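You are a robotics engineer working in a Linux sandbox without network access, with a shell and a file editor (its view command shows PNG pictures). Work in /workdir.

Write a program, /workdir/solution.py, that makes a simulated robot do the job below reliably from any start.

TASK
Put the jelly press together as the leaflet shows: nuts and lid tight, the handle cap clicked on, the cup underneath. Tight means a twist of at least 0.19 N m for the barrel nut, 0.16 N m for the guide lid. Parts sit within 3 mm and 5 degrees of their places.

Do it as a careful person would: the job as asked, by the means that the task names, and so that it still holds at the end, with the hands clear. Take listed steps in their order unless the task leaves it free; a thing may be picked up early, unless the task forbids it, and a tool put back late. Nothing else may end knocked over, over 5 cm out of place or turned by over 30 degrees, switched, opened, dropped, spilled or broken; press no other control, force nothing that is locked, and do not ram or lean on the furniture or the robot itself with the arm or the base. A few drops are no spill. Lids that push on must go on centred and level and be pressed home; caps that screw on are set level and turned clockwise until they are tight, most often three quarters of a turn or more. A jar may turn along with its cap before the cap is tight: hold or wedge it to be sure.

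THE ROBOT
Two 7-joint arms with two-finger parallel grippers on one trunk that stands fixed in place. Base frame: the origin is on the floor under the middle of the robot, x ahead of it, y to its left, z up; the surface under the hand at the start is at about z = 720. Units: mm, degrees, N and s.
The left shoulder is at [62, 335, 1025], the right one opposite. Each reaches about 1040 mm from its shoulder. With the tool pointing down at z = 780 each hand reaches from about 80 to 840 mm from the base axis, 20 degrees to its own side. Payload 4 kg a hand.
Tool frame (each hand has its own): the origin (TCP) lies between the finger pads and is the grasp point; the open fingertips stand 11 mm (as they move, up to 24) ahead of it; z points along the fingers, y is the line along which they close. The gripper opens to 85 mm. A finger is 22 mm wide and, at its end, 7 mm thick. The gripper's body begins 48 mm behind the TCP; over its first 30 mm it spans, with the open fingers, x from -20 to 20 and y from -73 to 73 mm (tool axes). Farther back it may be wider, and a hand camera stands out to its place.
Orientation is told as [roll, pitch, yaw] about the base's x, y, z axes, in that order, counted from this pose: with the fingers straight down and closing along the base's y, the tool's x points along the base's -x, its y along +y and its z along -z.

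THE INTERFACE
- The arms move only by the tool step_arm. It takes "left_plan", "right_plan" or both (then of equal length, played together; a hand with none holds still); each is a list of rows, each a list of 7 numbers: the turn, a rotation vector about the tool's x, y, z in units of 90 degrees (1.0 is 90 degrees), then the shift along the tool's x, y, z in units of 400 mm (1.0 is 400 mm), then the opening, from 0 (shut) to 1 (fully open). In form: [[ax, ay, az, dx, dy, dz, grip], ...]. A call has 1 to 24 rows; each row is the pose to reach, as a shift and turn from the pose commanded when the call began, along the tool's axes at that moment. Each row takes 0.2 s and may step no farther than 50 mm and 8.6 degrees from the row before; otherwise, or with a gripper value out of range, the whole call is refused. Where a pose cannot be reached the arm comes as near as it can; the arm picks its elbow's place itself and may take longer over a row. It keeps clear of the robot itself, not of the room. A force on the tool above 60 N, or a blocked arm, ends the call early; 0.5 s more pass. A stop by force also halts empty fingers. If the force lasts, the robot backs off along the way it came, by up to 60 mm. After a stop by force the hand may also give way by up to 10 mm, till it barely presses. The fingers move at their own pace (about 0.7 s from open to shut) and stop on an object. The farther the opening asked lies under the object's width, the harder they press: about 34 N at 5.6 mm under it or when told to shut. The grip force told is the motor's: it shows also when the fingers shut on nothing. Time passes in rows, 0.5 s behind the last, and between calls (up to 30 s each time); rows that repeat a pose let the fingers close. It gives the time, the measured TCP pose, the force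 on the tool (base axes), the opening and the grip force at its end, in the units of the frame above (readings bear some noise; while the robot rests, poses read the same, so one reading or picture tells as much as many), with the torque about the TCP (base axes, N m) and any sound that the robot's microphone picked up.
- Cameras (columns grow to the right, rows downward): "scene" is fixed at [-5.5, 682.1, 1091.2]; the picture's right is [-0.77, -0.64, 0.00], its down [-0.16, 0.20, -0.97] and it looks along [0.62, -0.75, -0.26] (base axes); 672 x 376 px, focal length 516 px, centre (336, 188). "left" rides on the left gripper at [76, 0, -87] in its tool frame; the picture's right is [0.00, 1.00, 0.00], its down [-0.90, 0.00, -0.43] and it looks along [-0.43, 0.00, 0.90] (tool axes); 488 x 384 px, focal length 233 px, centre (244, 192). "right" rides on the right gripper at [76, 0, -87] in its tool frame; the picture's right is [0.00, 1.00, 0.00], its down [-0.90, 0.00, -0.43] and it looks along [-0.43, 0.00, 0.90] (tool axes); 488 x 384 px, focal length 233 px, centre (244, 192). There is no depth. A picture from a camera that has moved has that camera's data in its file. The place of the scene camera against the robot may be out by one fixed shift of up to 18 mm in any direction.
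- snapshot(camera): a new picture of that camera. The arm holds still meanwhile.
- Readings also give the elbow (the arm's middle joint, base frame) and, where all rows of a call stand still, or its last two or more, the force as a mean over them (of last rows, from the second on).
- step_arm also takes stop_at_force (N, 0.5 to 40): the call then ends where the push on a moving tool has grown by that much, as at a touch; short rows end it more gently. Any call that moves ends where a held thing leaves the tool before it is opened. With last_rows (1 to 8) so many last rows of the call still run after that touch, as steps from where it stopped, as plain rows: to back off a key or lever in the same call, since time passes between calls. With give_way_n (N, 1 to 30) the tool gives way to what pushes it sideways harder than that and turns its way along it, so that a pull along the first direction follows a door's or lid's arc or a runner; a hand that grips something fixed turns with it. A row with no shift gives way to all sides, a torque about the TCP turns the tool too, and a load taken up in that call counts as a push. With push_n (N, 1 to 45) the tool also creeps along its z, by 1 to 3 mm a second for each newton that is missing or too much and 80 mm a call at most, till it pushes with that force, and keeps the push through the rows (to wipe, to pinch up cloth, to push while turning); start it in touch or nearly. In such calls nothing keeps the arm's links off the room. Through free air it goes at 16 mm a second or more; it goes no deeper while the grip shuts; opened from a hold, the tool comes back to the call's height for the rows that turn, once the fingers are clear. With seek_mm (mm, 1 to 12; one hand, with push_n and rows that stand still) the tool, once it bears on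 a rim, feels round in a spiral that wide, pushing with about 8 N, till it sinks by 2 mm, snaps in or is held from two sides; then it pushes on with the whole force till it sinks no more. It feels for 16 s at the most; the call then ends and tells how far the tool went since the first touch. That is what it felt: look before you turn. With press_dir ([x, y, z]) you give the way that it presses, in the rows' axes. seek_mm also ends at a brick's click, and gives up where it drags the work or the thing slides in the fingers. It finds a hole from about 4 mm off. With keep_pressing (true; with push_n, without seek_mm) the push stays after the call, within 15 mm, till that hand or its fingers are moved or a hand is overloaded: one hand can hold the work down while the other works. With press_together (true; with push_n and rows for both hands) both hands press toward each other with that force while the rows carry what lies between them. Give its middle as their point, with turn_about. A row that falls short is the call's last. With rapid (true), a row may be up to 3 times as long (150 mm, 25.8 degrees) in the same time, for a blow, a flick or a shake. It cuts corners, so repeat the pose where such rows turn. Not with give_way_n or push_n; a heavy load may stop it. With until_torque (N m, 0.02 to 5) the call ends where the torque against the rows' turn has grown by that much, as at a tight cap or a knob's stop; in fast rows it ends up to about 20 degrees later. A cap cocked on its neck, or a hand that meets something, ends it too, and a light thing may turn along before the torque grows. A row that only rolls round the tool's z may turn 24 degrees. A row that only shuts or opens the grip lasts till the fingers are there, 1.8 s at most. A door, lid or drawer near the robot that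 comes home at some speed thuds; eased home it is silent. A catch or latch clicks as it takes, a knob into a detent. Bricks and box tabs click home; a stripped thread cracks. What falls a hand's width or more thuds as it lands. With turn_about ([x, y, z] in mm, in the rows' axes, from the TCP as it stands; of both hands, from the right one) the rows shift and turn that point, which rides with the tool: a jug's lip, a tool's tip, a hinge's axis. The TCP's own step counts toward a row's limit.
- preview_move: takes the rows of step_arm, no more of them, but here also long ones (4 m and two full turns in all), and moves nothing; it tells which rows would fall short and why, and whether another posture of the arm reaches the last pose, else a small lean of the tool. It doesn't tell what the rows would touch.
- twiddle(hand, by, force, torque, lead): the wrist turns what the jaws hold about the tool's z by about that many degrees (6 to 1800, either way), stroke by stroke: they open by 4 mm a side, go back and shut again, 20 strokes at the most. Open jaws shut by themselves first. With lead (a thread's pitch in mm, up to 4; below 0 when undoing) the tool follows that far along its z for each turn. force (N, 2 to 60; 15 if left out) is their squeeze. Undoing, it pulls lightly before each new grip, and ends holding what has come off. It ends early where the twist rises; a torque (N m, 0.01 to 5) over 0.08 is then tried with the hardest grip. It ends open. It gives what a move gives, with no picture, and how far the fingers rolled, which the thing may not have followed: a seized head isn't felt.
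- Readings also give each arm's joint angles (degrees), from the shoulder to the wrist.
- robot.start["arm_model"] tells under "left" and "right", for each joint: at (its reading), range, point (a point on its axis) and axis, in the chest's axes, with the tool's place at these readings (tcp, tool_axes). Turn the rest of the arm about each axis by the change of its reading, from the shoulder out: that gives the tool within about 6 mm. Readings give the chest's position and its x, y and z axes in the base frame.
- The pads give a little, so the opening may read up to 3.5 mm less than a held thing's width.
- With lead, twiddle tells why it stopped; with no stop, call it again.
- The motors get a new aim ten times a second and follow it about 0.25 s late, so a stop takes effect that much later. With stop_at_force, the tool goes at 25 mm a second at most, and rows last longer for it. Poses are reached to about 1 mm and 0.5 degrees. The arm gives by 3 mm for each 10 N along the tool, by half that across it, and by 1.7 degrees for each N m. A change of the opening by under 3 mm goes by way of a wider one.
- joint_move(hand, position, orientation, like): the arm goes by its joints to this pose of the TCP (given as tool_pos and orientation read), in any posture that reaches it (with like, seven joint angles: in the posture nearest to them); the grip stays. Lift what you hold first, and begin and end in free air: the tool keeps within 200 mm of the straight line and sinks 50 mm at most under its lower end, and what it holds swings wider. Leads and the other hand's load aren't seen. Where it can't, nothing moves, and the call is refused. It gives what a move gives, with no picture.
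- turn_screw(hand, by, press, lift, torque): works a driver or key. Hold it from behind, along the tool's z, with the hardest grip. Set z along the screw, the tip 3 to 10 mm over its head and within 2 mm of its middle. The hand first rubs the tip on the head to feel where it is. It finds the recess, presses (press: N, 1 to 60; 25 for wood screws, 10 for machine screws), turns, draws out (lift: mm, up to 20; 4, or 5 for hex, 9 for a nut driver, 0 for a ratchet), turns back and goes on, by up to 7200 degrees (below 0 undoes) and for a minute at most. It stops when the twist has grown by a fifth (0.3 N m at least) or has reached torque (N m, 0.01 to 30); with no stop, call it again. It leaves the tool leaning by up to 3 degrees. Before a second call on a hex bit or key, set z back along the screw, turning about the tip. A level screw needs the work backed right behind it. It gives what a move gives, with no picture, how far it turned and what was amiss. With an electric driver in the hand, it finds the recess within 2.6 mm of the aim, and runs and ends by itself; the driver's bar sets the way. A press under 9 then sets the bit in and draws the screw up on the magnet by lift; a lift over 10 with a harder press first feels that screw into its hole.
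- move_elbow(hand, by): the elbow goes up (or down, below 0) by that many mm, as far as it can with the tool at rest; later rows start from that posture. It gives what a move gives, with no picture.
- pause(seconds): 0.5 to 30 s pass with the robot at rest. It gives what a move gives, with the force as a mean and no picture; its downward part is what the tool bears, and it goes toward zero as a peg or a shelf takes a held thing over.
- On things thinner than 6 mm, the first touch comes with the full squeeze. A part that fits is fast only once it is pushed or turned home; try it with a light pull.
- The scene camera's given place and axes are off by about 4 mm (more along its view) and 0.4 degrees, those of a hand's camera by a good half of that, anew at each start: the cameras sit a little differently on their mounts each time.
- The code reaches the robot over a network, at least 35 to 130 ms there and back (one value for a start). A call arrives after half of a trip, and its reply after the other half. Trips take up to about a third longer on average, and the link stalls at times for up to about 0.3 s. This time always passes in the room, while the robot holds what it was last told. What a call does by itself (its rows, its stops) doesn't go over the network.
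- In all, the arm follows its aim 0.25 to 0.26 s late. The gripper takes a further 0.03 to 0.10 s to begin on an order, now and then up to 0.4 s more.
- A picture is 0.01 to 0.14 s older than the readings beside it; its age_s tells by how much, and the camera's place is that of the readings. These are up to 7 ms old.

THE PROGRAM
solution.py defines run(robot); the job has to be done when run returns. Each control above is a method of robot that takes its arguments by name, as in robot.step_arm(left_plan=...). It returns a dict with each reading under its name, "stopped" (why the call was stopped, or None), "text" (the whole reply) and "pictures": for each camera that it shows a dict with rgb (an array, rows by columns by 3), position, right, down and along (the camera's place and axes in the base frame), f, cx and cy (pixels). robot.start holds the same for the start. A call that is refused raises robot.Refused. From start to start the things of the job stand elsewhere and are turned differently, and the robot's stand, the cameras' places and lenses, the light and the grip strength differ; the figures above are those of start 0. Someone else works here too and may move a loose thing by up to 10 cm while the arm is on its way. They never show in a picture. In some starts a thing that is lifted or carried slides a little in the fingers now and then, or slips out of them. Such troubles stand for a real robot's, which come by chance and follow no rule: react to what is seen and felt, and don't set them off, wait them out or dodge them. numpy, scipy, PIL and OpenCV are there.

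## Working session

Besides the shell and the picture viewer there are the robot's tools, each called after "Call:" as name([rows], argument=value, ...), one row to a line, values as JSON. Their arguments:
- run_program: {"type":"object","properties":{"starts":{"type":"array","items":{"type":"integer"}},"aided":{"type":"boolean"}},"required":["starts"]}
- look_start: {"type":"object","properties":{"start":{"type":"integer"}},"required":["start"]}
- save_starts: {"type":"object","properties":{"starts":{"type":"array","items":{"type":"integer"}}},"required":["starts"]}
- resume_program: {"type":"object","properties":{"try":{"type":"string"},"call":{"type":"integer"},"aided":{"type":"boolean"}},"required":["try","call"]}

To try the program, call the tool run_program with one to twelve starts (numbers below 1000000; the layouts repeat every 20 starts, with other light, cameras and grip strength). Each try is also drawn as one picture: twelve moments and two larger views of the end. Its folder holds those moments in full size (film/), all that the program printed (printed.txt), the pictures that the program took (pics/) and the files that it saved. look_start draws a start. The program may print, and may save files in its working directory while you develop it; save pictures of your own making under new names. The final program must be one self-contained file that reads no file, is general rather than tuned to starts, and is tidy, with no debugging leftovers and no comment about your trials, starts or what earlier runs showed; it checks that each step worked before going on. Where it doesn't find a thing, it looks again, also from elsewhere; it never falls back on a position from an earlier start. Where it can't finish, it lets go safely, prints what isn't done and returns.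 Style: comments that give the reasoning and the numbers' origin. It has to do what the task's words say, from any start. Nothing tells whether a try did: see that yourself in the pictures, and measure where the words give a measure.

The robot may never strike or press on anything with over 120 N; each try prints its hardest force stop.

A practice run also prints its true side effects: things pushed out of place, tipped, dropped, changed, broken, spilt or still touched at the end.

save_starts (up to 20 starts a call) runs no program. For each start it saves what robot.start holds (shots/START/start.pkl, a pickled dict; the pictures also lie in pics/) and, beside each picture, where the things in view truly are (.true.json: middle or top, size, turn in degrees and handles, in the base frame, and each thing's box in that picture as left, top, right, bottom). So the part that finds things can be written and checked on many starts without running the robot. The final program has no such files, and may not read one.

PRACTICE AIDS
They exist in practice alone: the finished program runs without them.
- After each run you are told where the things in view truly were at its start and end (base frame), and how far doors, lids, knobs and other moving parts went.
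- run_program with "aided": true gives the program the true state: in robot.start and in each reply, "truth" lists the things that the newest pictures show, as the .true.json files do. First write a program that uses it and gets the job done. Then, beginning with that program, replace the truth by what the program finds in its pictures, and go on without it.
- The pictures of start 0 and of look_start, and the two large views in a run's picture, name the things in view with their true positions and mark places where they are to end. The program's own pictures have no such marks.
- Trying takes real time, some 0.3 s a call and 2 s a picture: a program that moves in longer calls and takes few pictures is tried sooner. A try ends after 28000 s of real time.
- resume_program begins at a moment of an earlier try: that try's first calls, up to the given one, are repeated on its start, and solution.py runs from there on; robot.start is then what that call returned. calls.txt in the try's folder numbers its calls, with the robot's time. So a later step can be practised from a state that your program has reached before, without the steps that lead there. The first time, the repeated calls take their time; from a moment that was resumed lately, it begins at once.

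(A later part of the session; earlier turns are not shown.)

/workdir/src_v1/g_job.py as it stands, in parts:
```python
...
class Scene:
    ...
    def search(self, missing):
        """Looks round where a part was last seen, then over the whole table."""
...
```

Call:
run_program(starts=[0,2,4,9,26,28,30,35,16,37,18,19], aided=true)

```text
start 0: the program ran to its end; ended at 2026 s after 972 calls; force stops 0; side effects: none; picture: runs/025_start0/film.png
truly, at the start (base frame, mm): press stand middle [500.0, 68.0, 779.0], turned -90.0 degrees; catch cup middle [318.0, -54.0, 741.0], turned -17.0 degrees; press barrel middle [525.0, 244.0, 750.0], turned -3.0 degrees; pierced basket middle [354.0, 228.0, 753.0], turned -80.0 degrees; plunger middle [614.0, 166.0, 784.0], turned 71.0 degrees; handle bar middle [345.0, 103.0, 727.0], turned -81.0 degrees; barrel nut middle [634.0, 40.0, 728.0], turned -12.0 degrees; barrel nut middle [287.0, 45.0, 728.0], turned -151.0 degrees; guide lid middle [565.0, -86.0, 736.0], turned 63.0 degrees; handle cap middle [605.0, 113.0, 728.0], turned 19.0 degrees; address label middle [618.0, 376.0, 795.0], turned -90.0 degrees; red tape gun middle [422.0, 373.0, 749.0], turned 2.0 degrees; label feeder middle [651.0, 376.0, 757.0], turned -90.0 degrees; brown carton right wall middle [447.0, 546.0, 724.0], turned to 2.0 degrees (shut 90.0, open 0.0); brown carton back wall middle [447.0, 576.0, 731.0], turned to 178.0 degrees (shut 90.0, open 0.0); brown carton back top flap middle [572.0, 576.0, 731.0], turned to 0.0 degrees (shut 90.0, open 0.0)
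truly, at the end (base frame, mm): press stand middle [500.0, 68.0, 779.0], turned -90.0 degrees; catch cup middle [464.0, 67.0, 755.0], turned -90.0 degrees; press barrel middle [490.0, 68.0, 822.0], turned -90.0 degrees; plunger middle [490.0, 68.0, 862.0], turned 57.0 degrees; handle bar middle [490.0, 68.0, 910.0], turned -90.0 degrees; barrel nut middle [490.0, 133.0, 830.0], turned -28.0 degrees; barrel nut middle [490.0, 3.0, 830.0], turned -175.0 degrees; guide lid middle [490.0, 68.0, 858.0], turned -161.0 degrees; handle cap middle [490.0, 68.0, 925.0], turned 0.0 degrees; red tape gun middle [422.0, 373.0, 749.0], turned 2.0 degrees; address label middle [618.0, 376.0, 795.0], turned -90.0 degrees; brown carton back top flap middle [572.0, 576.0, 731.0], turned to 0.0 degrees (shut 90.0, open 0.0); label feeder middle [651.0, 376.0, 757.0], turned -90.0 degrees
truly, parts that move: brown carton right wall turns from 90 (shut) to 0 (open) degrees: 2 at the start, 2 to 2 on the way, 2 at the end; brown carton back wall turns from 90 (shut) to 0 (open) degrees: 178 at the start, 178 to 178 on the way, 178 at the end; brown carton back top flap turns from 90 (shut) to 0 (open) degrees: 0 at the start, 0 to 0 on the way, 0 at the end; brown carton right bottom flap turns from 90 (shut) to 0 (open) degrees: -0 at the start, -0 to -0 on the way, -0 at the end; brown carton right top flap turns from 90 (shut) to 0 (open) degrees: -0 at the start, -0 to -0 on the way, -0 at the end; brown carton back bottom flap turns from 90 (shut) to 0 (open) degrees: 0 at the start, 0 to 0 on the way, 0 at the end
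dropped
dropped
carrying the barrel: stopped in row 4 (left hand): the held thing left the tool; the commanded pose is now the measured one
dropped
dropped
dropped
dropped
The press is put together.

start 2: the program ran to its end; ended at 1255 s after 566 calls; force stops 0; side effects: press plunger on the floor; picture: runs/025_start2/film.png
truly, at the start (base frame, mm): press stand middle [498.0, 74.0, 779.0], turned -89.0 degrees; catch cup middle [339.0, -88.0, 741.0], turned 26.0 degrees; press barrel middle [541.0, 232.0, 750.0], turned -21.0 degrees; pierced basket middle [318.0, 258.0, 753.0], turned 74.0 degrees; plunger middle [453.0, -137.0, 784.0], turned 152.0 degrees; handle bar middle [302.0, 128.0, 727.0], turned -11.0 degrees; barrel nut middle [477.0, -62.0, 728.0], turned 126.0 degrees; barrel nut middle [328.0, 59.0, 728.0], turned -113.0 degrees; guide lid middle [576.0, -77.0, 736.0], turned -104.0 degrees; handle cap middle [607.0, 114.0, 728.0], turned 149.0 degrees; address label middle [618.0, 376.0, 795.0], turned -90.0 degrees; red tape gun middle [421.0, 373.0, 749.0], turned 2.0 degrees; leaflet middle [747.0, 74.0, 853.0], turned -91.0 degrees; label feeder middle [651.0, 376.0, 757.0], turned -90.0 degrees
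truly, at the end (base frame, mm): press stand middle [498.0, 74.0, 779.0], turned -90.0 degrees; catch cup middle [339.0, -88.0, 741.0], turned 26.0 degrees; press barrel middle [488.0, 75.0, 822.0], turned -90.0 degrees; pierced basket middle [489.0, 75.0, 828.0], turned 43.0 degrees; plunger middle [478.0, -335.0, 12.0], turned 176.0 degrees; handle bar middle [302.0, 128.0, 727.0], turned -11.0 degrees; barrel nut middle [488.0, 9.0, 830.0], turned 107.0 degrees; barrel nut middle [487.0, 139.0, 830.0], turned -108.0 degrees; guide lid middle [576.0, -77.0, 736.0], turned -104.0 degrees; handle cap middle [607.0, 114.0, 728.0], turned 149.0 degrees; red tape gun middle [421.0, 373.0, 749.0], turned 2.0 degrees; address label middle [618.0, 376.0, 795.0], turned -90.0 degrees; brown carton back wall middle [447.0, 576.0, 731.0], turned to 178.0 degrees (shut 90.0, open 0.0); brown carton back bottom flap middle [321.0, 576.0, 731.0], turned to 0.0 degrees (shut 90.0, open 0.0); brown carton back top flap middle [572.0, 576.0, 731.0], turned to 0.0 degrees (shut 90.0, open 0.0); label feeder middle [651.0, 376.0, 757.0], turned -90.0 degrees
truly, parts that move: brown carton right wall turns from 90 (shut) to 0 (open) degrees: 2 at the start, 2 to 2 on the way, 2 at the end; brown carton back wall turns from 90 (shut) to 0 (open) degrees: 178 at the start, 178 to 178 on the way, 178 at the end; brown carton right top flap turns from 90 (shut) to 0 (open) degrees: -0 at the start, -0 to -0 on the way, -0 at the end; brown carton right bottom flap turns from 90 (shut) to 0 (open) degrees: -0 at the start, -0 to -0 on the way, -0 at the end; brown carton back bottom flap turns from 90 (shut) to 0 (open) degrees: 0 at the start, 0 to 0 on the way, 0 at the end; brown carton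 back top flap turns from 90 (shut) to 0 (open) degrees: 0 at the start, 0 to 0 on the way, 0 at the end
dropped
dropped
dropped
dropped
floor
Not done: plunger, lid, bar, cap, cup, the last check

start 4: the program ran to its end; ended at 832 s after 399 calls; force stops 0; side effects: press knob on the floor; press basket is still touched; picture: runs/025_start4/film.png
truly, at the start (base frame, mm): press stand middle [450.0, 18.0, 779.0], turned -90.0 degrees; catch cup middle [282.0, -120.0, 741.0], turned 91.0 degrees; press barrel middle [489.0, 183.0, 750.0], turned 177.0 degrees; pierced basket middle [278.0, 202.0, 753.0], turned 161.0 degrees; plunger middle [449.0, -110.0, 784.0], turned -29.0 degrees; handle bar middle [289.0, 99.0, 727.0], turned -53.0 degrees; barrel nut middle [257.0, 14.0, 728.0], turned 165.0 degrees; barrel nut middle [302.0, 18.0, 728.0], turned -75.0 degrees; guide lid middle [579.0, -114.0, 736.0], turned 0.0 degrees; handle cap middle [205.0, 31.0, 728.0], turned 53.0 degrees; address label middle [568.0, 326.0, 795.0], turned -90.0 degrees; red tape gun middle [372.0, 323.0, 749.0], turned 2.0 degrees; label feeder middle [601.0, 326.0, 757.0], turned -90.0 degrees; leaflet middle [733.0, 27.0, 853.0], turned -89.0 degrees
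truly, at the end (base frame, mm): press stand middle [450.0, 18.0, 779.0], turned -90.0 degrees; catch cup middle [282.0, -120.0, 741.0], turned 91.0 degrees; press barrel middle [440.0, 18.0, 822.0], turned 90.0 degrees; pierced basket middle [195.0, 44.0, 741.0], turned 81.0 degrees; plunger middle [449.0, -110.0, 784.0], turned -29.0 degrees; handle bar middle [282.0, 95.0, 727.0], turned -59.0 degrees; barrel nut middle [440.0, -47.0, 830.0], turned 149.0 degrees; barrel nut middle [440.0, 83.0, 830.0], turned -90.0 degrees; guide lid middle [579.0, -114.0, 736.0], turned 0.0 degrees; address label middle [568.0, 326.0, 795.0], turned -90.0 degrees; brown carton back wall middle [397.0, 526.0, 731.0], turned to 178.0 degrees (shut 90.0, open 0.0); brown carton right wall middle [397.0, 496.0, 724.0], turned to 2.0 degrees (shut 90.0, open 0.0); brown carton back top flap middle [522.0, 526.0, 731.0], turned to 0.0 degrees (shut 90.0, open 0.0); brown carton right top flap middle [518.0, 496.0, 724.0], turned to -0.0 degrees (shut 90.0, open 0.0); red tape gun middle [372.0, 323.0, 749.0], turned 2.0 degrees; brown carton back bottom flap middle [272.0, 526.0, 731.0], turned to 0.0 degrees (shut 90.0, open 0.0)
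truly, parts that move: brown carton right top flap turns from 90 (shut) to 0 (open) degrees: -0 at the start, -0 to -0 on the way, -0 at the end; brown carton back top flap turns from 90 (shut) to 0 (open) degrees: 0 at the start, 0 to 0 on the way, 0 at the end; brown carton right wall turns from 90 (shut) to 0 (open) degrees: 2 at the start, 2 to 2 on the way, 2 at the end; brown carton back wall turns from 90 (shut) to 0 (open) degrees: 178 at the start, 178 to 178 on the way, 178 at the end; brown carton right bottom flap turns from 90 (shut) to 0 (open) degrees: -0 at the start, -0 to -0 on the way, -0 at the end; brown carton back bottom flap turns from 90 (shut) to 0 (open) degrees: 0 at the start, 0 to 0 on the way, 0 at the end
dropped
dropped
dropped
floor
Not done: basket, plunger, lid, bar, cap, cup, the last check

start 9: the program ran to its end; ended at 3618 s after 1387 calls; force stops 0; side effects: none; picture: runs/025_start9/film.png
truly, at the start (base frame, mm): press stand middle [504.0, 135.0, 779.0], turned -79.0 degrees; catch cup middle [334.0, -18.0, 741.0], turned -128.0 degrees; press barrel middle [474.0, 290.0, 750.0], turned 0.0 degrees; pierced basket middle [316.0, 317.0, 753.0], turned -85.0 degrees; plunger middle [436.0, -23.0, 784.0], turned 164.0 degrees; handle bar middle [361.0, 106.0, 727.0], turned -76.0 degrees; barrel nut middle [630.0, 103.0, 728.0], turned 0.0 degrees; barrel nut middle [320.0, 242.0, 728.0], turned 155.0 degrees; guide lid middle [573.0, -34.0, 736.0], turned -69.0 degrees; handle cap middle [361.0, 190.0, 728.0], turned 127.0 degrees; red tape gun middle [421.0, 423.0, 749.0], turned 2.0 degrees; address label middle [618.0, 426.0, 795.0], turned -90.0 degrees; label feeder middle [651.0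, 426.0, 757.0], turned -90.0 degrees; leaflet middle [769.0, 128.0, 853.0], turned -90.0 degrees; brown carton right wall middle [447.0, 596.0, 724.0], turned to 2.0 degrees (shut 90.0, open 0.0)
truly, at the end (base frame, mm): press stand middle [504.0, 135.0, 779.0], turned -79.0 degrees; catch cup middle [309.0, -68.0, 741.0], turned -141.0 degrees; press barrel middle [494.0, 132.0, 822.0], turned -69.0 degrees; plunger middle [494.0, 132.0, 862.0], turned 177.0 degrees; handle bar middle [468.0, 127.0, 873.0], turned -78.0 degrees; barrel nut middle [506.0, 69.0, 830.0], turned 1.0 degrees; barrel nut middle [482.0, 197.0, 830.0], turned 174.0 degrees; guide lid middle [494.0, 132.0, 858.0], turned -63.0 degrees; handle cap middle [361.0, 190.0, 728.0], turned 127.0 degrees; red tape gun middle [421.0, 423.0, 749.0], turned 2.0 degrees; address label middle [618.0, 426.0, 795.0], turned -90.0 degrees; brown carton right wall middle [447.0, 596.0, 724.0], turned to 2.0 degrees (shut 90.0, open 0.0); brown carton back wall middle [447.0, 626.0, 731.0], turned to 178.0 degrees (shut 90.0, open 0.0); label feeder middle [651.0, 426.0, 757.0], turned -90.0 degrees; brown carton right bottom flap middle [325.0, 596.0, 724.0], turned to -0.0 degrees (shut 90.0, open 0.0); brown carton right top flap middle [568.0, 596.0, 724.0], turned to -0.0 degrees (shut 90.0, open 0.0)
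truly, parts that move: brown carton right wall turns from 90 (shut) to 0 (open) degrees: 2 at the start, 2 to 2 on the way, 2 at the end; brown carton back wall turns from 90 (shut) to 0 (open) degrees: 178 at the start, 178 to 178 on the way, 178 at the end; brown carton right top flap turns from 90 (shut) to 0 (open) degrees: -0 at the start, -0 to -0 on the way, -0 at the end; brown carton right bottom flap turns from 90 (shut) to 0 (open) degrees: -0 at the start, -0 to -0 on the way, -0 at the end; brown carton back bottom flap turns from 90 (shut) to 0 (open) degrees: 0 at the start, 0 to 0 on the way, 0 at the end; brown carton back top flap turns from 90 (shut) to 0 (open) degrees: 0 at the start, 0 to 0 on the way, 0 at the end; brown carton front bottom flap turns from 90 (shut) to 0 (open) degrees: 0 at the start, 0 to 0 on the way, 0 at the end; brown carton left bottom flap turns from 90 (shut) to 0 (open) degrees: 0 at the start, 0 to 0 on the way, 0 at the end
dropped
dropped
dropped
carrying the plunger: stopped in row 1 (left hand): the held thing left the tool; the commanded pose is now the measured one
dropped
the bar cannot be found
the bar cannot be found
the bar cannot be found
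the bar cannot be found
the bar cannot be found
Not done: bar, cap, cup, the last check

start 26: the program ran to its end; ended at 2217 s after 657 calls; force stops 0; side effects: none; picture: runs/025_start26/film.png
truly, at the start (base frame, mm): press stand middle [539.0, 11.0, 779.0], turned -97.0 degrees; catch cup middle [360.0, -147.0, 741.0], turned -94.0 degrees; press barrel middle [548.0, 176.0, 750.0], turned -19.0 degrees; pierced basket middle [345.0, 26.0, 753.0], turned -166.0 degrees; plunger middle [473.0, -158.0, 784.0], turned -12.0 degrees; handle bar middle [351.0, 193.0, 727.0], turned -125.0 degrees; barrel nut middle [387.0, 98.0, 728.0], turned -39.0 degrees; barrel nut middle [314.0, 94.0, 728.0], turned 88.0 degrees; guide lid middle [554.0, -142.0, 736.0], turned -65.0 degrees; handle cap middle [269.0, 167.0, 728.0], turned -164.0 degrees; address label middle [618.0, 326.0, 795.0], turned -90.0 degrees; red tape gun middle [421.0, 323.0, 749.0], turned 2.0 degrees; label feeder middle [651.0, 326.0, 757.0], turned -90.0 degrees; leaflet middle [761.0, 32.0, 853.0], turned -89.0 degrees; brown carton right wall middle [447.0, 496.0, 724.0], turned to 2.0 degrees (shut 90.0, open 0.0); brown carton right top flap middle [568.0, 496.0, 724.0], turned to -0.0 degrees (shut 90.0, open 0.0)
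truly, at the end (base frame, mm): press stand middle [539.0, 11.0, 779.0], turned -97.0 degrees; catch cup middle [360.0, -147.0, 741.0], turned -94.0 degrees; press barrel middle [610.0, 222.0, 745.0], turned -19.0 degrees; pierced basket middle [345.0, 26.0, 753.0], turned -166.0 degrees; plunger middle [473.0, -158.0, 784.0], turned -12.0 degrees; handle bar middle [351.0, 193.0, 727.0], turned -125.0 degrees; barrel nut middle [387.0, 98.0, 728.0], turned -39.0 degrees; barrel nut middle [314.0, 94.0, 728.0], turned 88.0 degrees; guide lid middle [554.0, -142.0, 736.0], turned -65.0 degrees; handle cap middle [269.0, 167.0, 728.0], turned -164.0 degrees; brown carton back wall middle [447.0, 526.0, 731.0], turned to 178.0 degrees (shut 90.0, open 0.0); brown carton right wall middle [447.0, 496.0, 724.0], turned to 2.0 degrees (shut 90.0, open 0.0); red tape gun middle [421.0, 323.0, 749.0], turned 2.0 degrees; address label middle [618.0, 326.0, 795.0], turned -90.0 degrees; brown carton back bottom flap middle [321.0, 526.0, 731.0], turned to 0.0 degrees (shut 90.0, open 0.0); brown carton right bottom flap middle [325.0, 496.0, 724.0], turned to -0.0 degrees (shut 90.0, open 0.0)
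truly, parts that move: brown carton right wall turns from 90 (shut) to 0 (open) degrees: 2 at the start, 2 to 2 on the way, 2 at the end; brown carton right top flap turns from 90 (shut) to 0 (open) degrees: -0 at the start, -0 to -0 on the way, -0 at the end; brown carton back wall turns from 90 (shut) to 0 (open) degrees: 178 at the start, 178 to 178 on the way, 178 at the end; brown carton back bottom flap turns from 90 (shut) to 0 (open) degrees: 0 at the start, 0 to 0 on the way, 0 at the end; brown carton right bottom flap turns from 90 (shut) to 0 (open) degrees: -0 at the start, -0 to -0 on the way, -0 at the end; brown carton back top flap turns from 90 (shut) to 0 (open) degrees: 0 at the start, 0 to 0 on the way, 0 at the end
dropped
no arm can bring the barrel to its place
no arm can bring the barrel to its place
the barrel cannot be found
the barrel cannot be found
the barrel cannot be found
Not done: barrel, nut, nut, basket, plunger, lid, bar, cap, cup, the last check

start 28: the program ran to its end; ended at 2757 s after 1298 calls; force stops 0; side effects: none; picture: runs/025_start28/film.png
truly, at the start (base frame, mm): press stand middle [450.0, 68.0, 779.0], turned -90.0 degrees; catch cup middle [296.0, -53.0, 741.0], turned 153.0 degrees; press barrel middle [514.0, 214.0, 750.0], turned 6.0 degrees; pierced basket middle [353.0, 238.0, 753.0], turned -129.0 degrees; plunger middle [384.0, -107.0, 784.0], turned -11.0 degrees; handle bar middle [218.0, -26.0, 727.0], turned -92.0 degrees; barrel nut middle [259.0, 152.0, 728.0], turned -61.0 degrees; barrel nut middle [566.0, -38.0, 728.0], turned 127.0 degrees; guide lid middle [489.0, -87.0, 736.0], turned -162.0 degrees; handle cap middle [329.0, 81.0, 728.0], turned 101.0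 degrees; address label middle [568.0, 376.0, 795.0], turned -90.0 degrees; label feeder middle [601.0, 376.0, 757.0], turned -90.0 degrees; red tape gun middle [371.0, 373.0, 749.0], turned 2.0 degrees; brown carton right top flap middle [518.0, 546.0, 724.0], turned to -0.0 degrees (shut 90.0, open 0.0); brown carton back top flap middle [522.0, 576.0, 731.0], turned to 0.0 degrees (shut 90.0, open 0.0); leaflet middle [719.0, 82.0, 853.0], turned -92.0 degrees
truly, at the end (base frame, mm): press stand middle [450.0, 68.0, 779.0], turned -90.0 degrees; catch cup middle [414.0, 68.0, 755.0], turned -90.0 degrees; press barrel middle [440.0, 68.0, 822.0], turned 91.0 degrees; plunger middle [440.0, 68.0, 862.0], turned 41.0 degrees; handle bar middle [439.0, 69.0, 910.0], turned -90.0 degrees; barrel nut middle [440.0, 133.0, 830.0], turned -98.0 degrees; barrel nut middle [440.0, 3.0, 830.0], turned 112.0 degrees; guide lid middle [440.0, 68.0, 858.0], turned -150.0 degrees; handle cap middle [440.0, 68.0, 925.0], turned 95.0 degrees; address label middle [568.0, 376.0, 795.0], turned -90.0 degrees; red tape gun middle [371.0, 373.0, 749.0], turned 2.0 degrees; brown carton back wall middle [397.0, 576.0, 731.0], turned to 178.0 degrees (shut 90.0, open 0.0); brown carton back top flap middle [522.0, 576.0, 731.0], turned to 0.0 degrees (shut 90.0, open 0.0); label feeder middle [601.0, 376.0, 757.0], turned -90.0 degrees; brown carton left top flap middle [518.0, 746.0, 728.0], turned to 0.0 degrees (shut 90.0, open 0.0); leaflet middle [748.0, 666.0, 853.0], turned -90.0 degrees
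truly, parts that move: brown carton right top flap turns from 90 (shut) to 0 (open) degrees: -0 at the start, -0 to -0 on the way, -0 at the end; brown carton back top flap turns from 90 (shut) to 0 (open) degrees: 0 at the start, 0 to 0 on the way, 0 at the end; brown carton right wall turns from 90 (shut) to 0 (open) degrees: 2 at the start, 2 to 2 on the way, 2 at the end; brown carton back wall turns from 90 (shut) to 0 (open) degrees: 178 at the start, 178 to 178 on the way, 178 at the end; brown carton right bottom flap turns from 90 (shut) to 0 (open) degrees: -0 at the start, -0 to -0 on the way, -0 at the end; brown carton back bottom flap turns from 90 (shut) to 0 (open) degrees: 0 at the start, 0 to 0 on the way, 0 at the end; brown carton left top flap turns from 90 (shut) to 0 (open) degrees: 0 at the start, 0 to 0 on the way, 0 at the end
dropped
dropped
reaching for the barrel: stopped in row 14 (left hand): the force on the tool changed by as much as was asked; the commanded pose now lies on the row's line, as far along as the tool got
reaching for the barrel: stopped in row 15 (left hand): the force on the tool changed by as much as was asked; the commanded pose now lies on the row's line, as far along as the tool got
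carrying the barrel: stopped in row 3 (left hand): the held thing left the tool; the commanded pose is now the measured one
dropped
carrying the basket: stopped in row 8 (right hand): the held thing left the tool; the commanded pose is now the measured one
dropped
dropped
The press is put together.

start 30: the program ran to its end; ended at 1676 s after 782 calls; force stops 0; side effects: none; picture: runs/025_start30/film.png
truly, at the start (base frame, mm): press stand middle [561.0, -25.0, 779.0], turned -93.0 degrees; catch cup middle [358.0, -179.0, 741.0], turned 154.0 degrees; press barrel middle [548.0, 135.0, 750.0], turned 5.0 degrees; pierced basket middle [407.0, 88.0, 753.0], turned -110.0 degrees; plunger middle [450.0, -219.0, 784.0], turned -37.0 degrees; handle bar middle [343.0, -52.0, 727.0], turned -87.0 degrees; barrel nut middle [656.0, -197.0, 728.0], turned -21.0 degrees; barrel nut middle [562.0, -148.0, 728.0], turned -3.0 degrees; guide lid middle [554.0, -210.0, 736.0], turned 170.0 degrees; handle cap middle [398.0, 161.0, 728.0], turned 134.0 degrees; red tape gun middle [471.0, 273.0, 749.0], turned 2.0 degrees; address label middle [668.0, 276.0, 795.0], turned -90.0 degrees
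truly, at the end (base frame, mm): press stand middle [561.0, -25.0, 779.0], turned -93.0 degrees; catch cup middle [358.0, -179.0, 741.0], turned 154.0 degrees; press barrel middle [551.0, -24.0, 822.0], turned -94.0 degrees; plunger middle [552.0, -25.0, 862.0], turned -66.0 degrees; handle bar middle [498.0, -29.0, 741.0], turned -96.0 degrees; barrel nut middle [547.0, -90.0, 830.0], turned -42.0 degrees; barrel nut middle [554.0, 40.0, 830.0], turned -6.0 degrees; guide lid middle [551.0, -24.0, 858.0], turned 177.0 degrees; handle cap middle [398.0, 161.0, 728.0], turned 134.0 degrees; brown carton back wall middle [497.0, 476.0, 731.0], turned to 178.0 degrees (shut 90.0, open 0.0); brown carton back bottom flap middle [371.0, 476.0, 731.0], turned to 0.0 degrees (shut 90.0, open 0.0); brown carton front bottom flap middle [371.0, 616.0, 722.0], turned to 0.0 degrees (shut 90.0, open 0.0); brown carton left wall middle [497.0, 646.0, 728.0], turned to 2.0 degrees (shut 90.0, open 0.0); red tape gun middle [471.0, 273.0, 749.0], turned 2.0 degrees; brown carton left bottom flap middle [375.0, 646.0, 728.0], turned to 0.0 degrees (shut 90.0, open 0.0); brown carton back top flap middle [622.0, 476.0, 731.0], turned to 0.0 degrees (shut 90.0, open 0.0)
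truly, parts that move: brown carton right bottom flap turns from 90 (shut) to 0 (open) degrees: -0 at the start, -0 to -0 on the way, -0 at the end; brown carton right wall turns from 90 (shut) to 0 (open) degrees: 2 at the start, 2 to 2 on the way, 2 at the end; brown carton back top flap turns from 90 (shut) to 0 (open) degrees: 0 at the start, 0 to 0 on the way, 0 at the end; brown carton back wall turns from 90 (shut) to 0 (open) degrees: 178 at the start, 178 to 178 on the way, 178 at the end; brown carton back bottom flap turns from 90 (shut) to 0 (open) degrees: 0 at the start, 0 to 0 on the way, 0 at the end; brown carton front bottom flap turns from 90 (shut) to 0 (open) degrees: 0 at the start, 0 to 0 on the way, 0 at the end; brown carton right top flap turns from 90 (shut) to 0 (open) degrees: -0 at the start, -0 to -0 on the way, -0 at the end; brown carton left wall turns from 90 (shut) to 0 (open) degrees: 2 at the start, 2 to 2 on the way, 2 at the end
dropped
dropped
the basket is no longer where it was
dropped
dropped
carrying the plunger: stopped in row 3 (right hand): the held thing left the tool; the commanded pose is now the measured one
dropped
dropped
no arm can bring the bar to its place
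no arm can bring the bar to its place
no arm can bring the bar to its place
no arm can bring the bar to its place
no arm can bring the bar to its place
Not done: bar, cap, cup, the last check

start 35: the program ran to its end; ended at 1137 s after 360 calls; force stops 0; side effects: none; picture: runs/025_start35/film.png
truly, at the start (base frame, mm): press stand middle [454.0, 3.0, 779.0], turned -85.0 degrees; catch cup middle [257.0, -144.0, 741.0], turned 46.0 degrees; press barrel middle [519.0, 189.0, 750.0], turned 6.0 degrees; pierced basket middle [304.0, 177.0, 753.0], turned 150.0 degrees; plunger middle [378.0, -140.0, 784.0], turned 68.0 degrees; handle bar middle [276.0, -22.0, 727.0], turned 0.0 degrees; barrel nut middle [369.0, 139.0, 728.0], turned 72.0 degrees; barrel nut middle [588.0, -50.0, 728.0], turned 127.0 degrees; guide lid middle [523.0, -141.0, 736.0], turned 12.0 degrees; handle cap middle [571.0, 81.0, 728.0], turned -20.0 degrees; address label middle [568.0, 326.0, 795.0], turned -90.0 degrees; red tape gun middle [371.0, 323.0, 749.0], turned 2.0 degrees; label feeder middle [601.0, 326.0, 757.0], turned -90.0 degrees
truly, at the end (base frame, mm): press stand middle [454.0, 3.0, 779.0], turned -85.0 degrees; catch cup middle [257.0, -144.0, 741.0], turned 46.0 degrees; press barrel middle [431.0, 106.0, 752.0], turned -40.0 degrees; pierced basket middle [304.0, 177.0, 753.0], turned 150.0 degrees; plunger middle [378.0, -140.0, 784.0], turned 68.0 degrees; handle bar middle [276.0, -22.0, 727.0], turned 0.0 degrees; barrel nut middle [367.0, 137.0, 728.0], turned 69.0 degrees; barrel nut middle [588.0, -50.0, 728.0], turned 127.0 degrees; guide lid middle [523.0, -141.0, 736.0], turned 12.0 degrees; handle cap middle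 [571.0, 81.0, 728.0], turned -20.0 degrees; address label middle [568.0, 326.0, 795.0], turned -90.0 degrees; brown carton back wall middle [397.0, 526.0, 731.0], turned to 178.0 degrees (shut 90.0, open 0.0); brown carton back top flap middle [522.0, 526.0, 731.0], turned to 0.0 degrees (shut 90.0, open 0.0); red tape gun middle [371.0, 323.0, 749.0], turned 2.0 degrees; brown carton back bottom flap middle [271.0, 526.0, 731.0], turned to 0.0 degrees (shut 90.0, open 0.0); brown carton right bottom flap middle [275.0, 496.0, 724.0], turned to -0.0 degrees (shut 90.0, open 0.0)
truly, parts that move: brown carton right top flap turns from 90 (shut) to 0 (open) degrees: -0 at the start, -0 to -0 on the way, -0 at the end; brown carton back top flap turns from 90 (shut) to 0 (open) degrees: 0 at the start, 0 to 0 on the way, 0 at the end; brown carton right wall turns from 90 (shut) to 0 (open) degrees: 2 at the start, 2 to 2 on the way, 2 at the end; brown carton back wall turns from 90 (shut) to 0 (open) degrees: 178 at the start, 178 to 178 on the way, 178 at the end; brown carton right bottom flap turns from 90 (shut) to 0 (open) degrees: -0 at the start, -0 to -0 on the way, -0 at the end; brown carton back bottom flap turns from 90 (shut) to 0 (open) degrees: 0 at the start, 0 to 0 on the way, 0 at the end; brown carton front bottom flap turns from 90 (shut) to 0 (open) degrees: 0 at the start, 0 to 0 on the way, 0 at the end; brown carton left bottom flap turns from 90 (shut) to 0 (open) degrees: 0 at the start, 0 to 0 on the way, 0 at the end
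the barrel is no longer where it was
dropped
dropped
the barrel is no longer where it was
no arm can bring the barrel to its place
no arm can bring the barrel to its place
Not done: barrel, nut, nut, basket, plunger, lid, bar, cap, cup, the last check

start 16: the program ran to its end; ended at 1796 s after 875 calls; force stops 0; side effects: press bar on the floor; picture: runs/025_start16/film.png
truly, at the start (base frame, mm): press stand middle [518.0, 22.0, 779.0], turned -173.0 degrees; catch cup middle [358.0, -136.0, 741.0], turned -92.0 degrees; press barrel middle [428.0, 182.0, 750.0], turned -159.0 degrees; pierced basket middle [363.0, 30.0, 753.0], turned 135.0 degrees; plunger middle [491.0, -122.0, 784.0], turned 96.0 degrees; handle bar middle [441.0, -138.0, 727.0], turned 89.0 degrees; barrel nut middle [293.0, 50.0, 728.0], turned -156.0 degrees; barrel nut middle [315.0, 105.0, 728.0], turned -23.0 degrees; guide lid middle [585.0, -154.0, 736.0], turned 26.0 degrees; handle cap middle [396.0, -67.0, 728.0], turned 156.0 degrees; address label middle [618.0, 326.0, 795.0], turned -90.0 degrees; red tape gun middle [422.0, 323.0, 749.0], turned 2.0 degrees; label feeder middle [651.0, 326.0, 757.0], turned -90.0 degrees; leaflet middle [748.0, 37.0, 853.0], turned -90.0 degrees; brown carton right wall middle [447.0, 496.0, 724.0], turned to 2.0 degrees (shut 90.0, open 0.0); brown carton right top flap middle [568.0, 496.0, 724.0], turned to -0.0 degrees (shut 90.0, open 0.0)
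truly, at the end (base frame, mm): press stand middle [518.0, 22.0, 779.0], turned -173.0 degrees; catch cup middle [358.0, -136.0, 741.0], turned -92.0 degrees; press barrel middle [517.0, 32.0, 822.0], turned -173.0 degrees; pierced basket middle [516.0, 32.0, 828.0], turned -12.0 degrees; plunger middle [517.0, 32.0, 862.0], turned 101.0 degrees; handle bar middle [216.0, -437.0, 7.0], turned 9.0 degrees; barrel nut middle [452.0, 24.0, 830.0], turned 164.0 degrees; barrel nut middle [582.0, 39.0, 830.0], turned -84.0 degrees; guide lid middle [517.0, 32.0, 858.0], turned 55.0 degrees; handle cap middle [396.0, -67.0, 728.0], turned 156.0 degrees; brown carton back wall middle [447.0, 526.0, 731.0], turned to 178.0 degrees (shut 90.0, open 0.0); red tape gun middle [422.0, 323.0, 749.0], turned 2.0 degrees; address label middle [618.0, 326.0, 795.0], turned -90.0 degrees; brown carton back bottom flap middle [322.0, 526.0, 731.0], turned to 0.0 degrees (shut 90.0, open 0.0); brown carton right bottom flap middle [326.0, 496.0, 724.0], turned to -0.0 degrees (shut 90.0, open 0.0); brown carton back top flap middle [572.0, 526.0, 731.0], turned to 0.0 degrees (shut 90.0, open 0.0)
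truly, parts that move: brown carton right wall turns from 90 (shut) to 0 (open) degrees: 2 at the start, 2 to 2 on the way, 2 at the end; brown carton right top flap turns from 90 (shut) to 0 (open) degrees: -0 at the start, -0 to -0 on the way, -0 at the end; brown carton back wall turns from 90 (shut) to 0 (open) degrees: 178 at the start, 178 to 178 on the way, 178 at the end; brown carton back bottom flap turns from 90 (shut) to 0 (open) degrees: 0 at the start, 0 to 0 on the way, 0 at the end; brown carton right bottom flap turns from 90 (shut) to 0 (open) degrees: -0 at the start, -0 to -0 on the way, -0 at the end; brown carton back top flap turns from 90 (shut) to 0 (open) degrees: 0 at the start, 0 to 0 on the way, 0 at the end
dropped
carrying the barrel: stopped in row 12 (left hand): the held thing left the tool; the commanded pose is now the measured one
dropped
the barrel stays 16 mm above its seat
dropped
carrying the basket: stopped in row 7 (left hand): the held thing left the tool; the commanded pose is now the measured one
dropped
carrying the plunger: stopped in row 4 (left hand): the held thing left the tool; the commanded pose is now the measured one
dropped
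floor
Not done: bar, cap, cup, the last check

start 37: the program ran to its end; ended at 2179 s after 1097 calls; force stops 0; side effects: none; picture: runs/025_start37/film.png
truly, at the start (base frame, mm): press stand middle [500.0, 68.0, 779.0], turned -90.0 degrees; catch cup middle [338.0, -46.0, 741.0], turned 52.0 degrees; press barrel middle [522.0, 246.0, 750.0], turned 1.0 degrees; pierced basket middle [387.0, 216.0, 753.0], turned -136.0 degrees; plunger middle [507.0, -115.0, 784.0], turned -98.0 degrees; handle bar middle [308.0, 240.0, 727.0], turned 90.0 degrees; barrel nut middle [636.0, 137.0, 728.0], turned -113.0 degrees; barrel nut middle [441.0, -111.0, 728.0], turned -78.0 degrees; guide lid middle [602.0, -89.0, 736.0], turned -8.0 degrees; handle cap middle [319.0, 133.0, 728.0], turned 166.0 degrees; red tape gun middle [421.0, 373.0, 749.0], turned 2.0 degrees; address label middle [618.0, 376.0, 795.0], turned -90.0 degrees; leaflet middle [783.0, 82.0, 853.0], turned -93.0 degrees; label feeder middle [651.0, 376.0, 757.0], turned -90.0 degrees
truly, at the end (base frame, mm): press stand middle [500.0, 69.0, 779.0], turned -90.0 degrees; catch cup middle [464.0, 67.0, 755.0], turned -89.0 degrees; press barrel middle [491.0, 68.0, 822.0], turned 90.0 degrees; pierced basket middle [490.0, 67.0, 828.0], turned 107.0 degrees; plunger middle [491.0, 68.0, 862.0], turned 120.0 degrees; handle bar middle [491.0, 68.0, 910.0], turned 90.0 degrees; barrel nut middle [490.0, 134.0, 830.0], turned -148.0 degrees; barrel nut middle [490.0, 4.0, 830.0], turned -91.0 degrees; guide lid middle [491.0, 68.0, 858.0], turned 3.0 degrees; handle cap middle [491.0, 68.0, 925.0], turned 150.0 degrees; red tape gun middle [421.0, 373.0, 749.0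], turned 2.0 degrees; address label middle [618.0, 376.0, 795.0], turned -90.0 degrees; brown carton back wall middle [447.0, 576.0, 731.0], turned to 178.0 degrees (shut 90.0, open 0.0); brown carton right bottom flap middle [325.0, 546.0, 724.0], turned to -0.0 degrees (shut 90.0, open 0.0); brown carton back bottom flap middle [321.0, 576.0, 731.0], turned to 0.0 degrees (shut 90.0, open 0.0); brown carton back top flap middle [572.0, 576.0, 731.0], turned to 0.0 degrees (shut 90.0, open 0.0)
truly, parts that move: brown carton right wall turns from 90 (shut) to 0 (open) degrees: 2 at the start, 2 to 2 on the way, 2 at the end; brown carton back wall turns from 90 (shut) to 0 (open) degrees: 178 at the start, 178 to 178 on the way, 178 at the end; brown carton right top flap turns from 90 (shut) to 0 (open) degrees: -0 at the start, -0 to -0 on the way, -0 at the end; brown carton right bottom flap turns from 90 (shut) to 0 (open) degrees: -0 at the start, -0 to -0 on the way, -0 at the end; brown carton back bottom flap turns from 90 (shut) to 0 (open) degrees: 0 at the start, 0 to 0 on the way, 0 at the end; brown carton back top flap turns from 90 (shut) to 0 (open) degrees: 0 at the start, 0 to 0 on the way, 0 at the end
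dropped
bringing the barrel to its place: stopped in row 11 (right hand): the force on the tool changed by as much as was asked; the commanded pose now lies on the row's line, as far along as the tool got
dropped
dropped
the basket has left the fingers
dropped
dropped
dropped
The press is put together.

start 18: the program ran to its end; ended at 1917 s after 979 calls; force stops 0; side effects: press plunger was dropped, not set down; press barrel was dropped, not set down; press basket was dropped, not set down; picture: runs/025_start18/film.png
truly, at the start (base frame, mm): press stand middle [450.0, -32.0, 779.0], turned -90.0 degrees; catch cup middle [296.0, -143.0, 741.0], turned -95.0 degrees; press barrel middle [477.0, 135.0, 750.0], turned 18.0 degrees; pierced basket middle [263.0, 153.0, 753.0], turned -24.0 degrees; plunger middle [425.0, -184.0, 784.0], turned 31.0 degrees; handle bar middle [265.0, -22.0, 727.0], turned -84.0 degrees; barrel nut middle [572.0, -56.0, 728.0], turned 155.0 degrees; barrel nut middle [336.0, -74.0, 728.0], turned 131.0 degrees; guide lid middle [554.0, -174.0, 736.0], turned 49.0 degrees; handle cap middle [576.0, 14.0, 728.0], turned 178.0 degrees; address label middle [568.0, 276.0, 795.0], turned -90.0 degrees; leaflet middle [719.0, -28.0, 853.0], turned -90.0 degrees; red tape gun middle [371.0, 273.0, 749.0], turned 2.0 degrees; label feeder middle [601.0, 276.0, 757.0], turned -90.0 degrees
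truly, at the end (base frame, mm): press stand middle [450.0, -32.0, 779.0], turned -90.0 degrees; catch cup middle [413.0, -32.0, 755.0], turned -90.0 degrees; press barrel middle [439.0, -33.0, 822.0], turned 90.0 degrees; plunger middle [439.0, -33.0, 862.0], turned 26.0 degrees; handle bar middle [439.0, -32.0, 910.0], turned -90.0 degrees; barrel nut middle [440.0, -97.0, 830.0], turned 119.0 degrees; barrel nut middle [440.0, 33.0, 830.0], turned 114.0 degrees; guide lid middle [439.0, -33.0, 858.0], turned 61.0 degrees; handle cap middle [439.0, -33.0, 925.0], turned 170.0 degrees; brown carton back wall middle [397.0, 476.0, 731.0], turned to 178.0 degrees (shut 90.0, open 0.0); brown carton back top flap middle [522.0, 476.0, 731.0], turned to 0.0 degrees (shut 90.0, open 0.0); brown carton right wall middle [397.0, 446.0, 724.0], turned to 2.0 degrees (shut 90.0, open 0.0); address label middle [568.0, 276.0, 795.0], turned -90.0 degrees; brown carton back bottom flap middle [271.0, 476.0, 731.0], turned to 0.0 degrees (shut 90.0, open 0.0); red tape gun middle [372.0, 274.0, 749.0], turned 4.0 degrees; brown carton left wall middle [397.0, 646.0, 728.0], turned to 2.0 degrees (shut 90.0, open 0.0)
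truly, parts that move: brown carton right wall turns from 90 (shut) to 0 (open) degrees: 2 at the start, 2 to 2 on the way, 2 at the end; brown carton back top flap turns from 90 (shut) to 0 (open) degrees: 0 at the start, 0 to 0 on the way, 0 at the end; brown carton right top flap turns from 90 (shut) to 0 (open) degrees: -0 at the start, -0 to -0 on the way, -0 at the end; brown carton back wall turns from 90 (shut) to 0 (open) degrees: 178 at the start, 178 to 178 on the way, 178 at the end; brown carton back bottom flap turns from 90 (shut) to 0 (open) degrees: 0 at the start, 0 to 0 on the way, 0 at the end; brown carton right bottom flap turns from 90 (shut) to 0 (open) degrees: -0 at the start, -0 to -0 on the way, -0 at the end; brown carton left wall turns from 90 (shut) to 0 (open) degrees: 2 at the start, 2 to 2 on the way, 2 at the end
dropped
dropped
dropped
dropped
dropped
The press is put together.

start 19: the program ran to its end; ended at 1386 s after 653 calls; force stops 0; side effects: press bar on the floor; picture: runs/025_start19/film.png
truly, at the start (base frame, mm): press stand middle [576.0, 17.0, 779.0], turned -138.0 degrees; catch cup middle [375.0, 35.0, 741.0], turned 118.0 degrees; press barrel middle [699.0, 139.0, 750.0], turned -56.0 degrees; pierced basket middle [601.0, 252.0, 753.0], turned 54.0 degrees; plunger middle [736.0, -27.0, 784.0], turned 73.0 degrees; handle bar middle [444.0, 115.0, 727.0], turned 149.0 degrees; barrel nut middle [422.0, -37.0, 728.0], turned 40.0 degrees; barrel nut middle [506.0, 191.0, 728.0], turned -27.0 degrees; guide lid middle [570.0, -196.0, 736.0], turned 46.0 degrees; handle cap middle [477.0, 155.0, 728.0], turned 19.0 degrees; leaflet middle [796.0, -184.0, 853.0], turned -136.0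 degrees
truly, at the end (base frame, mm): press stand middle [576.0, 17.0, 779.0], turned -138.0 degrees; catch cup middle [375.0, 35.0, 741.0], turned 118.0 degrees; press barrel middle [570.0, 24.0, 822.0], turned -138.0 degrees; pierced basket middle [570.0, 25.0, 828.0], turned 27.0 degrees; plunger middle [570.0, 25.0, 862.0], turned 146.0 degrees; handle bar middle [382.0, 421.0, 7.0], turned -157.0 degrees; barrel nut middle [521.0, -19.0, 830.0], turned 21.0 degrees; barrel nut middle [618.0, 68.0, 830.0], turned -59.0 degrees; guide lid middle [570.0, 24.0, 858.0], turned 68.0 degrees; handle cap middle [477.0, 155.0, 728.0], turned 19.0 degrees
truly, parts that move: brown carton back wall turns from 90 (shut) to 0 (open) degrees: 178 at the start, 178 to 178 on the way, 178 at the end; brown carton back top flap turns from 90 (shut) to 0 (open) degrees: 0 at the start, 0 to 0 on the way, 0 at the end; brown carton right wall turns from 90 (shut) to 0 (open) degrees: 2 at the start, 2 to 2 on the way, 2 at the end; brown carton right top flap turns from 90 (shut) to 0 (open) degrees: -0 at the start, -0 to -0 on the way, -0 at the end; brown carton right bottom flap turns from 90 (shut) to 0 (open) degrees: -0 at the start, -0 to -0 on the way, -0 at the end; brown carton back bottom flap turns from 90 (shut) to 0 (open) degrees: 0 at the start, 0 to 0 on the way, 0 at the end
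dropped
dropped
dropped
dropped
dropped
floor
Not done: bar, cap, cup, the last check
```

```bash
cd /workdir && cat > /tmp/nat.py <<'E'
import glob,re
for d in sorted(glob.glob('/workdir/runs/0[12]*_start*')):
    try: L=open(d+'/log.txt').read().splitlines()
    except: continue
    grip=None;n=0
    for i,l in enumerate(L):
        if '  grip ' in l: grip=l; n+=1
        m=re.search(r'(left|right) at \[(.*?)\]',l)
        if m: at=m
        if 'TROUBLE' in l and ('left the tool' in l or 'left the fingers' in l):
            kind=re.search(r'the (\w+)',l).group(1); row=re.search(r'row (\d+)',l)
            P=re.search(r"\('%s', array\(\[(.*?)\]"%at.group(1),l)
            f=[x for x in L[i:i+60] if 'found '+kind in x][:1]
            print(d.split('/')[-1],kind,'n',n,'dt',int(l.split()[0])-int(grip.split()[0]),'row',row and row.group(1),'from',at.group(2),'tcp',P and P.group(1),'->',f and re.sub(r' +',' ',f[0]).split('found')[1].split('next')[0])
E
python3 /tmp/nat.py
```

```text
016_start9 barrel n 1 dt 2 row 4 from 474. 290. 720. tcp 475.1, 289.8, 843.  ->  barrel 0.54 [475. 292. 720.] err[ 0.2 -0. 0. ] yaw0.1
018_start24 basket n 4 dt 2 row 7 from 278. 202. 720. tcp 342.4, 129.9, 872.3 ->  basket 0.8 [291. 177. 720.] err[ 0.1 -0.6 0.5]
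018_start28 bar n 7 dt 5 row 15 from 218. -27. 720. tcp 394.3,  54.4, 971.4 ->  bar 0.43 [330. 47. 720.] err[-1.7 -0.2 -2. ] yaw2.3 tilt90
018_start30 bar n 7 dt 4 row 13 from 344. -52. 720. tcp 491.4, -32.8, 961.6 ->  bar 0.75 [383. -35. 720.] err[ 0.1 -0. 0. ] yaw-0.5
018_start34 barrel n 1 dt 3 row 8 from 496. 129. 720. tcp 477.6,  40.3, 918.5 -> []
018_start37 basket n 4 dt 2 row 2 from 387. 216. 720. tcp 387.4, 216.5, 833.3 ->  basket 0.79 [386. 216. 720.] err[ 0.3 -0.3 0.5]
020_start0 basket n 4 dt 4 row 13 from 354. 227. 720. tcp 470. ,  91.2, 942.3 -> []
020_start0 plunger n 5 dt 5 row None from 614. 166. 720. tcp 489.9,  68.8, 977.9 -> []
020_start13 bar n 7 dt 2 row 2 from 416.  66. 720. tcp 424.2,  69.8, 770.3 ->  bar 0.7 [420. 65. 720.] up [0. 0. 1.] err[-0.4 -0.1 0. ] yaw-0.5
020_start28 barrel n 1 dt 5 row 11 from 514. 214. 720. tcp 461.4, 107.8, 915.2 ->  barrel 0.36 [542. 265. 744.] up [0.2 1. 0. ] err[-0.7 -0.9 -0.6] yaw89.8 tilt90
022_start12 basket n 4 dt 4 row 9 from 470. 170. 720. tcp 574.3, 134.9, 943.3 ->  basket 0.68 [417. 378. 741.] axis [-0.63 -0.77 0. ] err[ 0.1 -0.6 0. ] tilt90 
023_start12 plunger n 11 dt 5 row 14 from 427.  33. 740. tcp 489.7,  87.9, 835.2 ->  plunger 0.61 [469. 74. 720.] axis [0. 0. 1.] err[-0.6 -0.4 0.5] 
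025_start0 barrel n 7 dt 2 row 4 from 403. -67. 720. tcp 403. , -66.4, 849.8 ->  barrel 0.6 [404. -68. 720.] axis [0. 0. 1.] err[ 0.3 -0.4 0. ] yaw-0.2 
025_start16 barrel n 3 dt 4 row 12 from 399. 176. 744. tcp 434.8, 176. , 805.5 ->  barrel 0.59 [444. 162. 720.] axis [0. 0. 1.] err[ 1. -0.8 0. ] yaw-0.7 
025_start16 basket n 12 dt 3 row 7 from 330.  90. 741. tcp 366.8, 138.5, 788.  ->  basket 0.6 [350. 111. 741.] axis [0.41 0.91 0. ] err[ 0.2 -0.4 0. ] tilt90 
025_start16 plunger n 16 dt 3 row 4 from  492. -125.  720. tcp 496.9, -99. , 925.8 ->  plunger 0.6 [ 493. -125. 720.] axis [0. 0. 1.] err[-0.1 -0.1 0.5] 
025_start28 barrel n 9 dt 2 row 3 from 486. 188. 744. tcp 482.1, 230.9, 813.8 ->  barrel 0.37 [488. 191. 744.] axis [-0.03 1. 0. ] err[-0.2 0.3 -0.6] yaw89.7 tilt90 
025_start28 basket n 17 dt 3 row 8 from 298. 148. 720. tcp 385.2,  98.7, 945.7 ->  basket 1.1 [323. 130. 720.] axis [0. 0. 1.] err[ 0.1 -0.3 0.5] 
025_start30 plunger n 9 dt 2 row 3 from  469. -121.  740. tcp  442.7, -109.9,  780.6 ->  plunger 0.37 [ 474. -108. 740.] axis [-0.95 0.29 -0.13] err[ 1. -0. -0.3] tilt98 
025_start37 basket n 14 dt 5 row None from 374. 138. 741. tcp 373.1, 163.1, 810.1 ->  basket 1.11 [371. 154. 720.] axis [0. 0. 1.] err[-0.2 -0.7 0.5] 
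025_start9 plunger n 8 dt 2 row 1 from 309. -33. 740. tcp 401.3, -78.4, 845.7 ->  plunger 0.48 [323. -33. 740.] axis [ 0.85 -0.51 -0.13] err[ 0.6 0.5 -0.3] tilt98 
```

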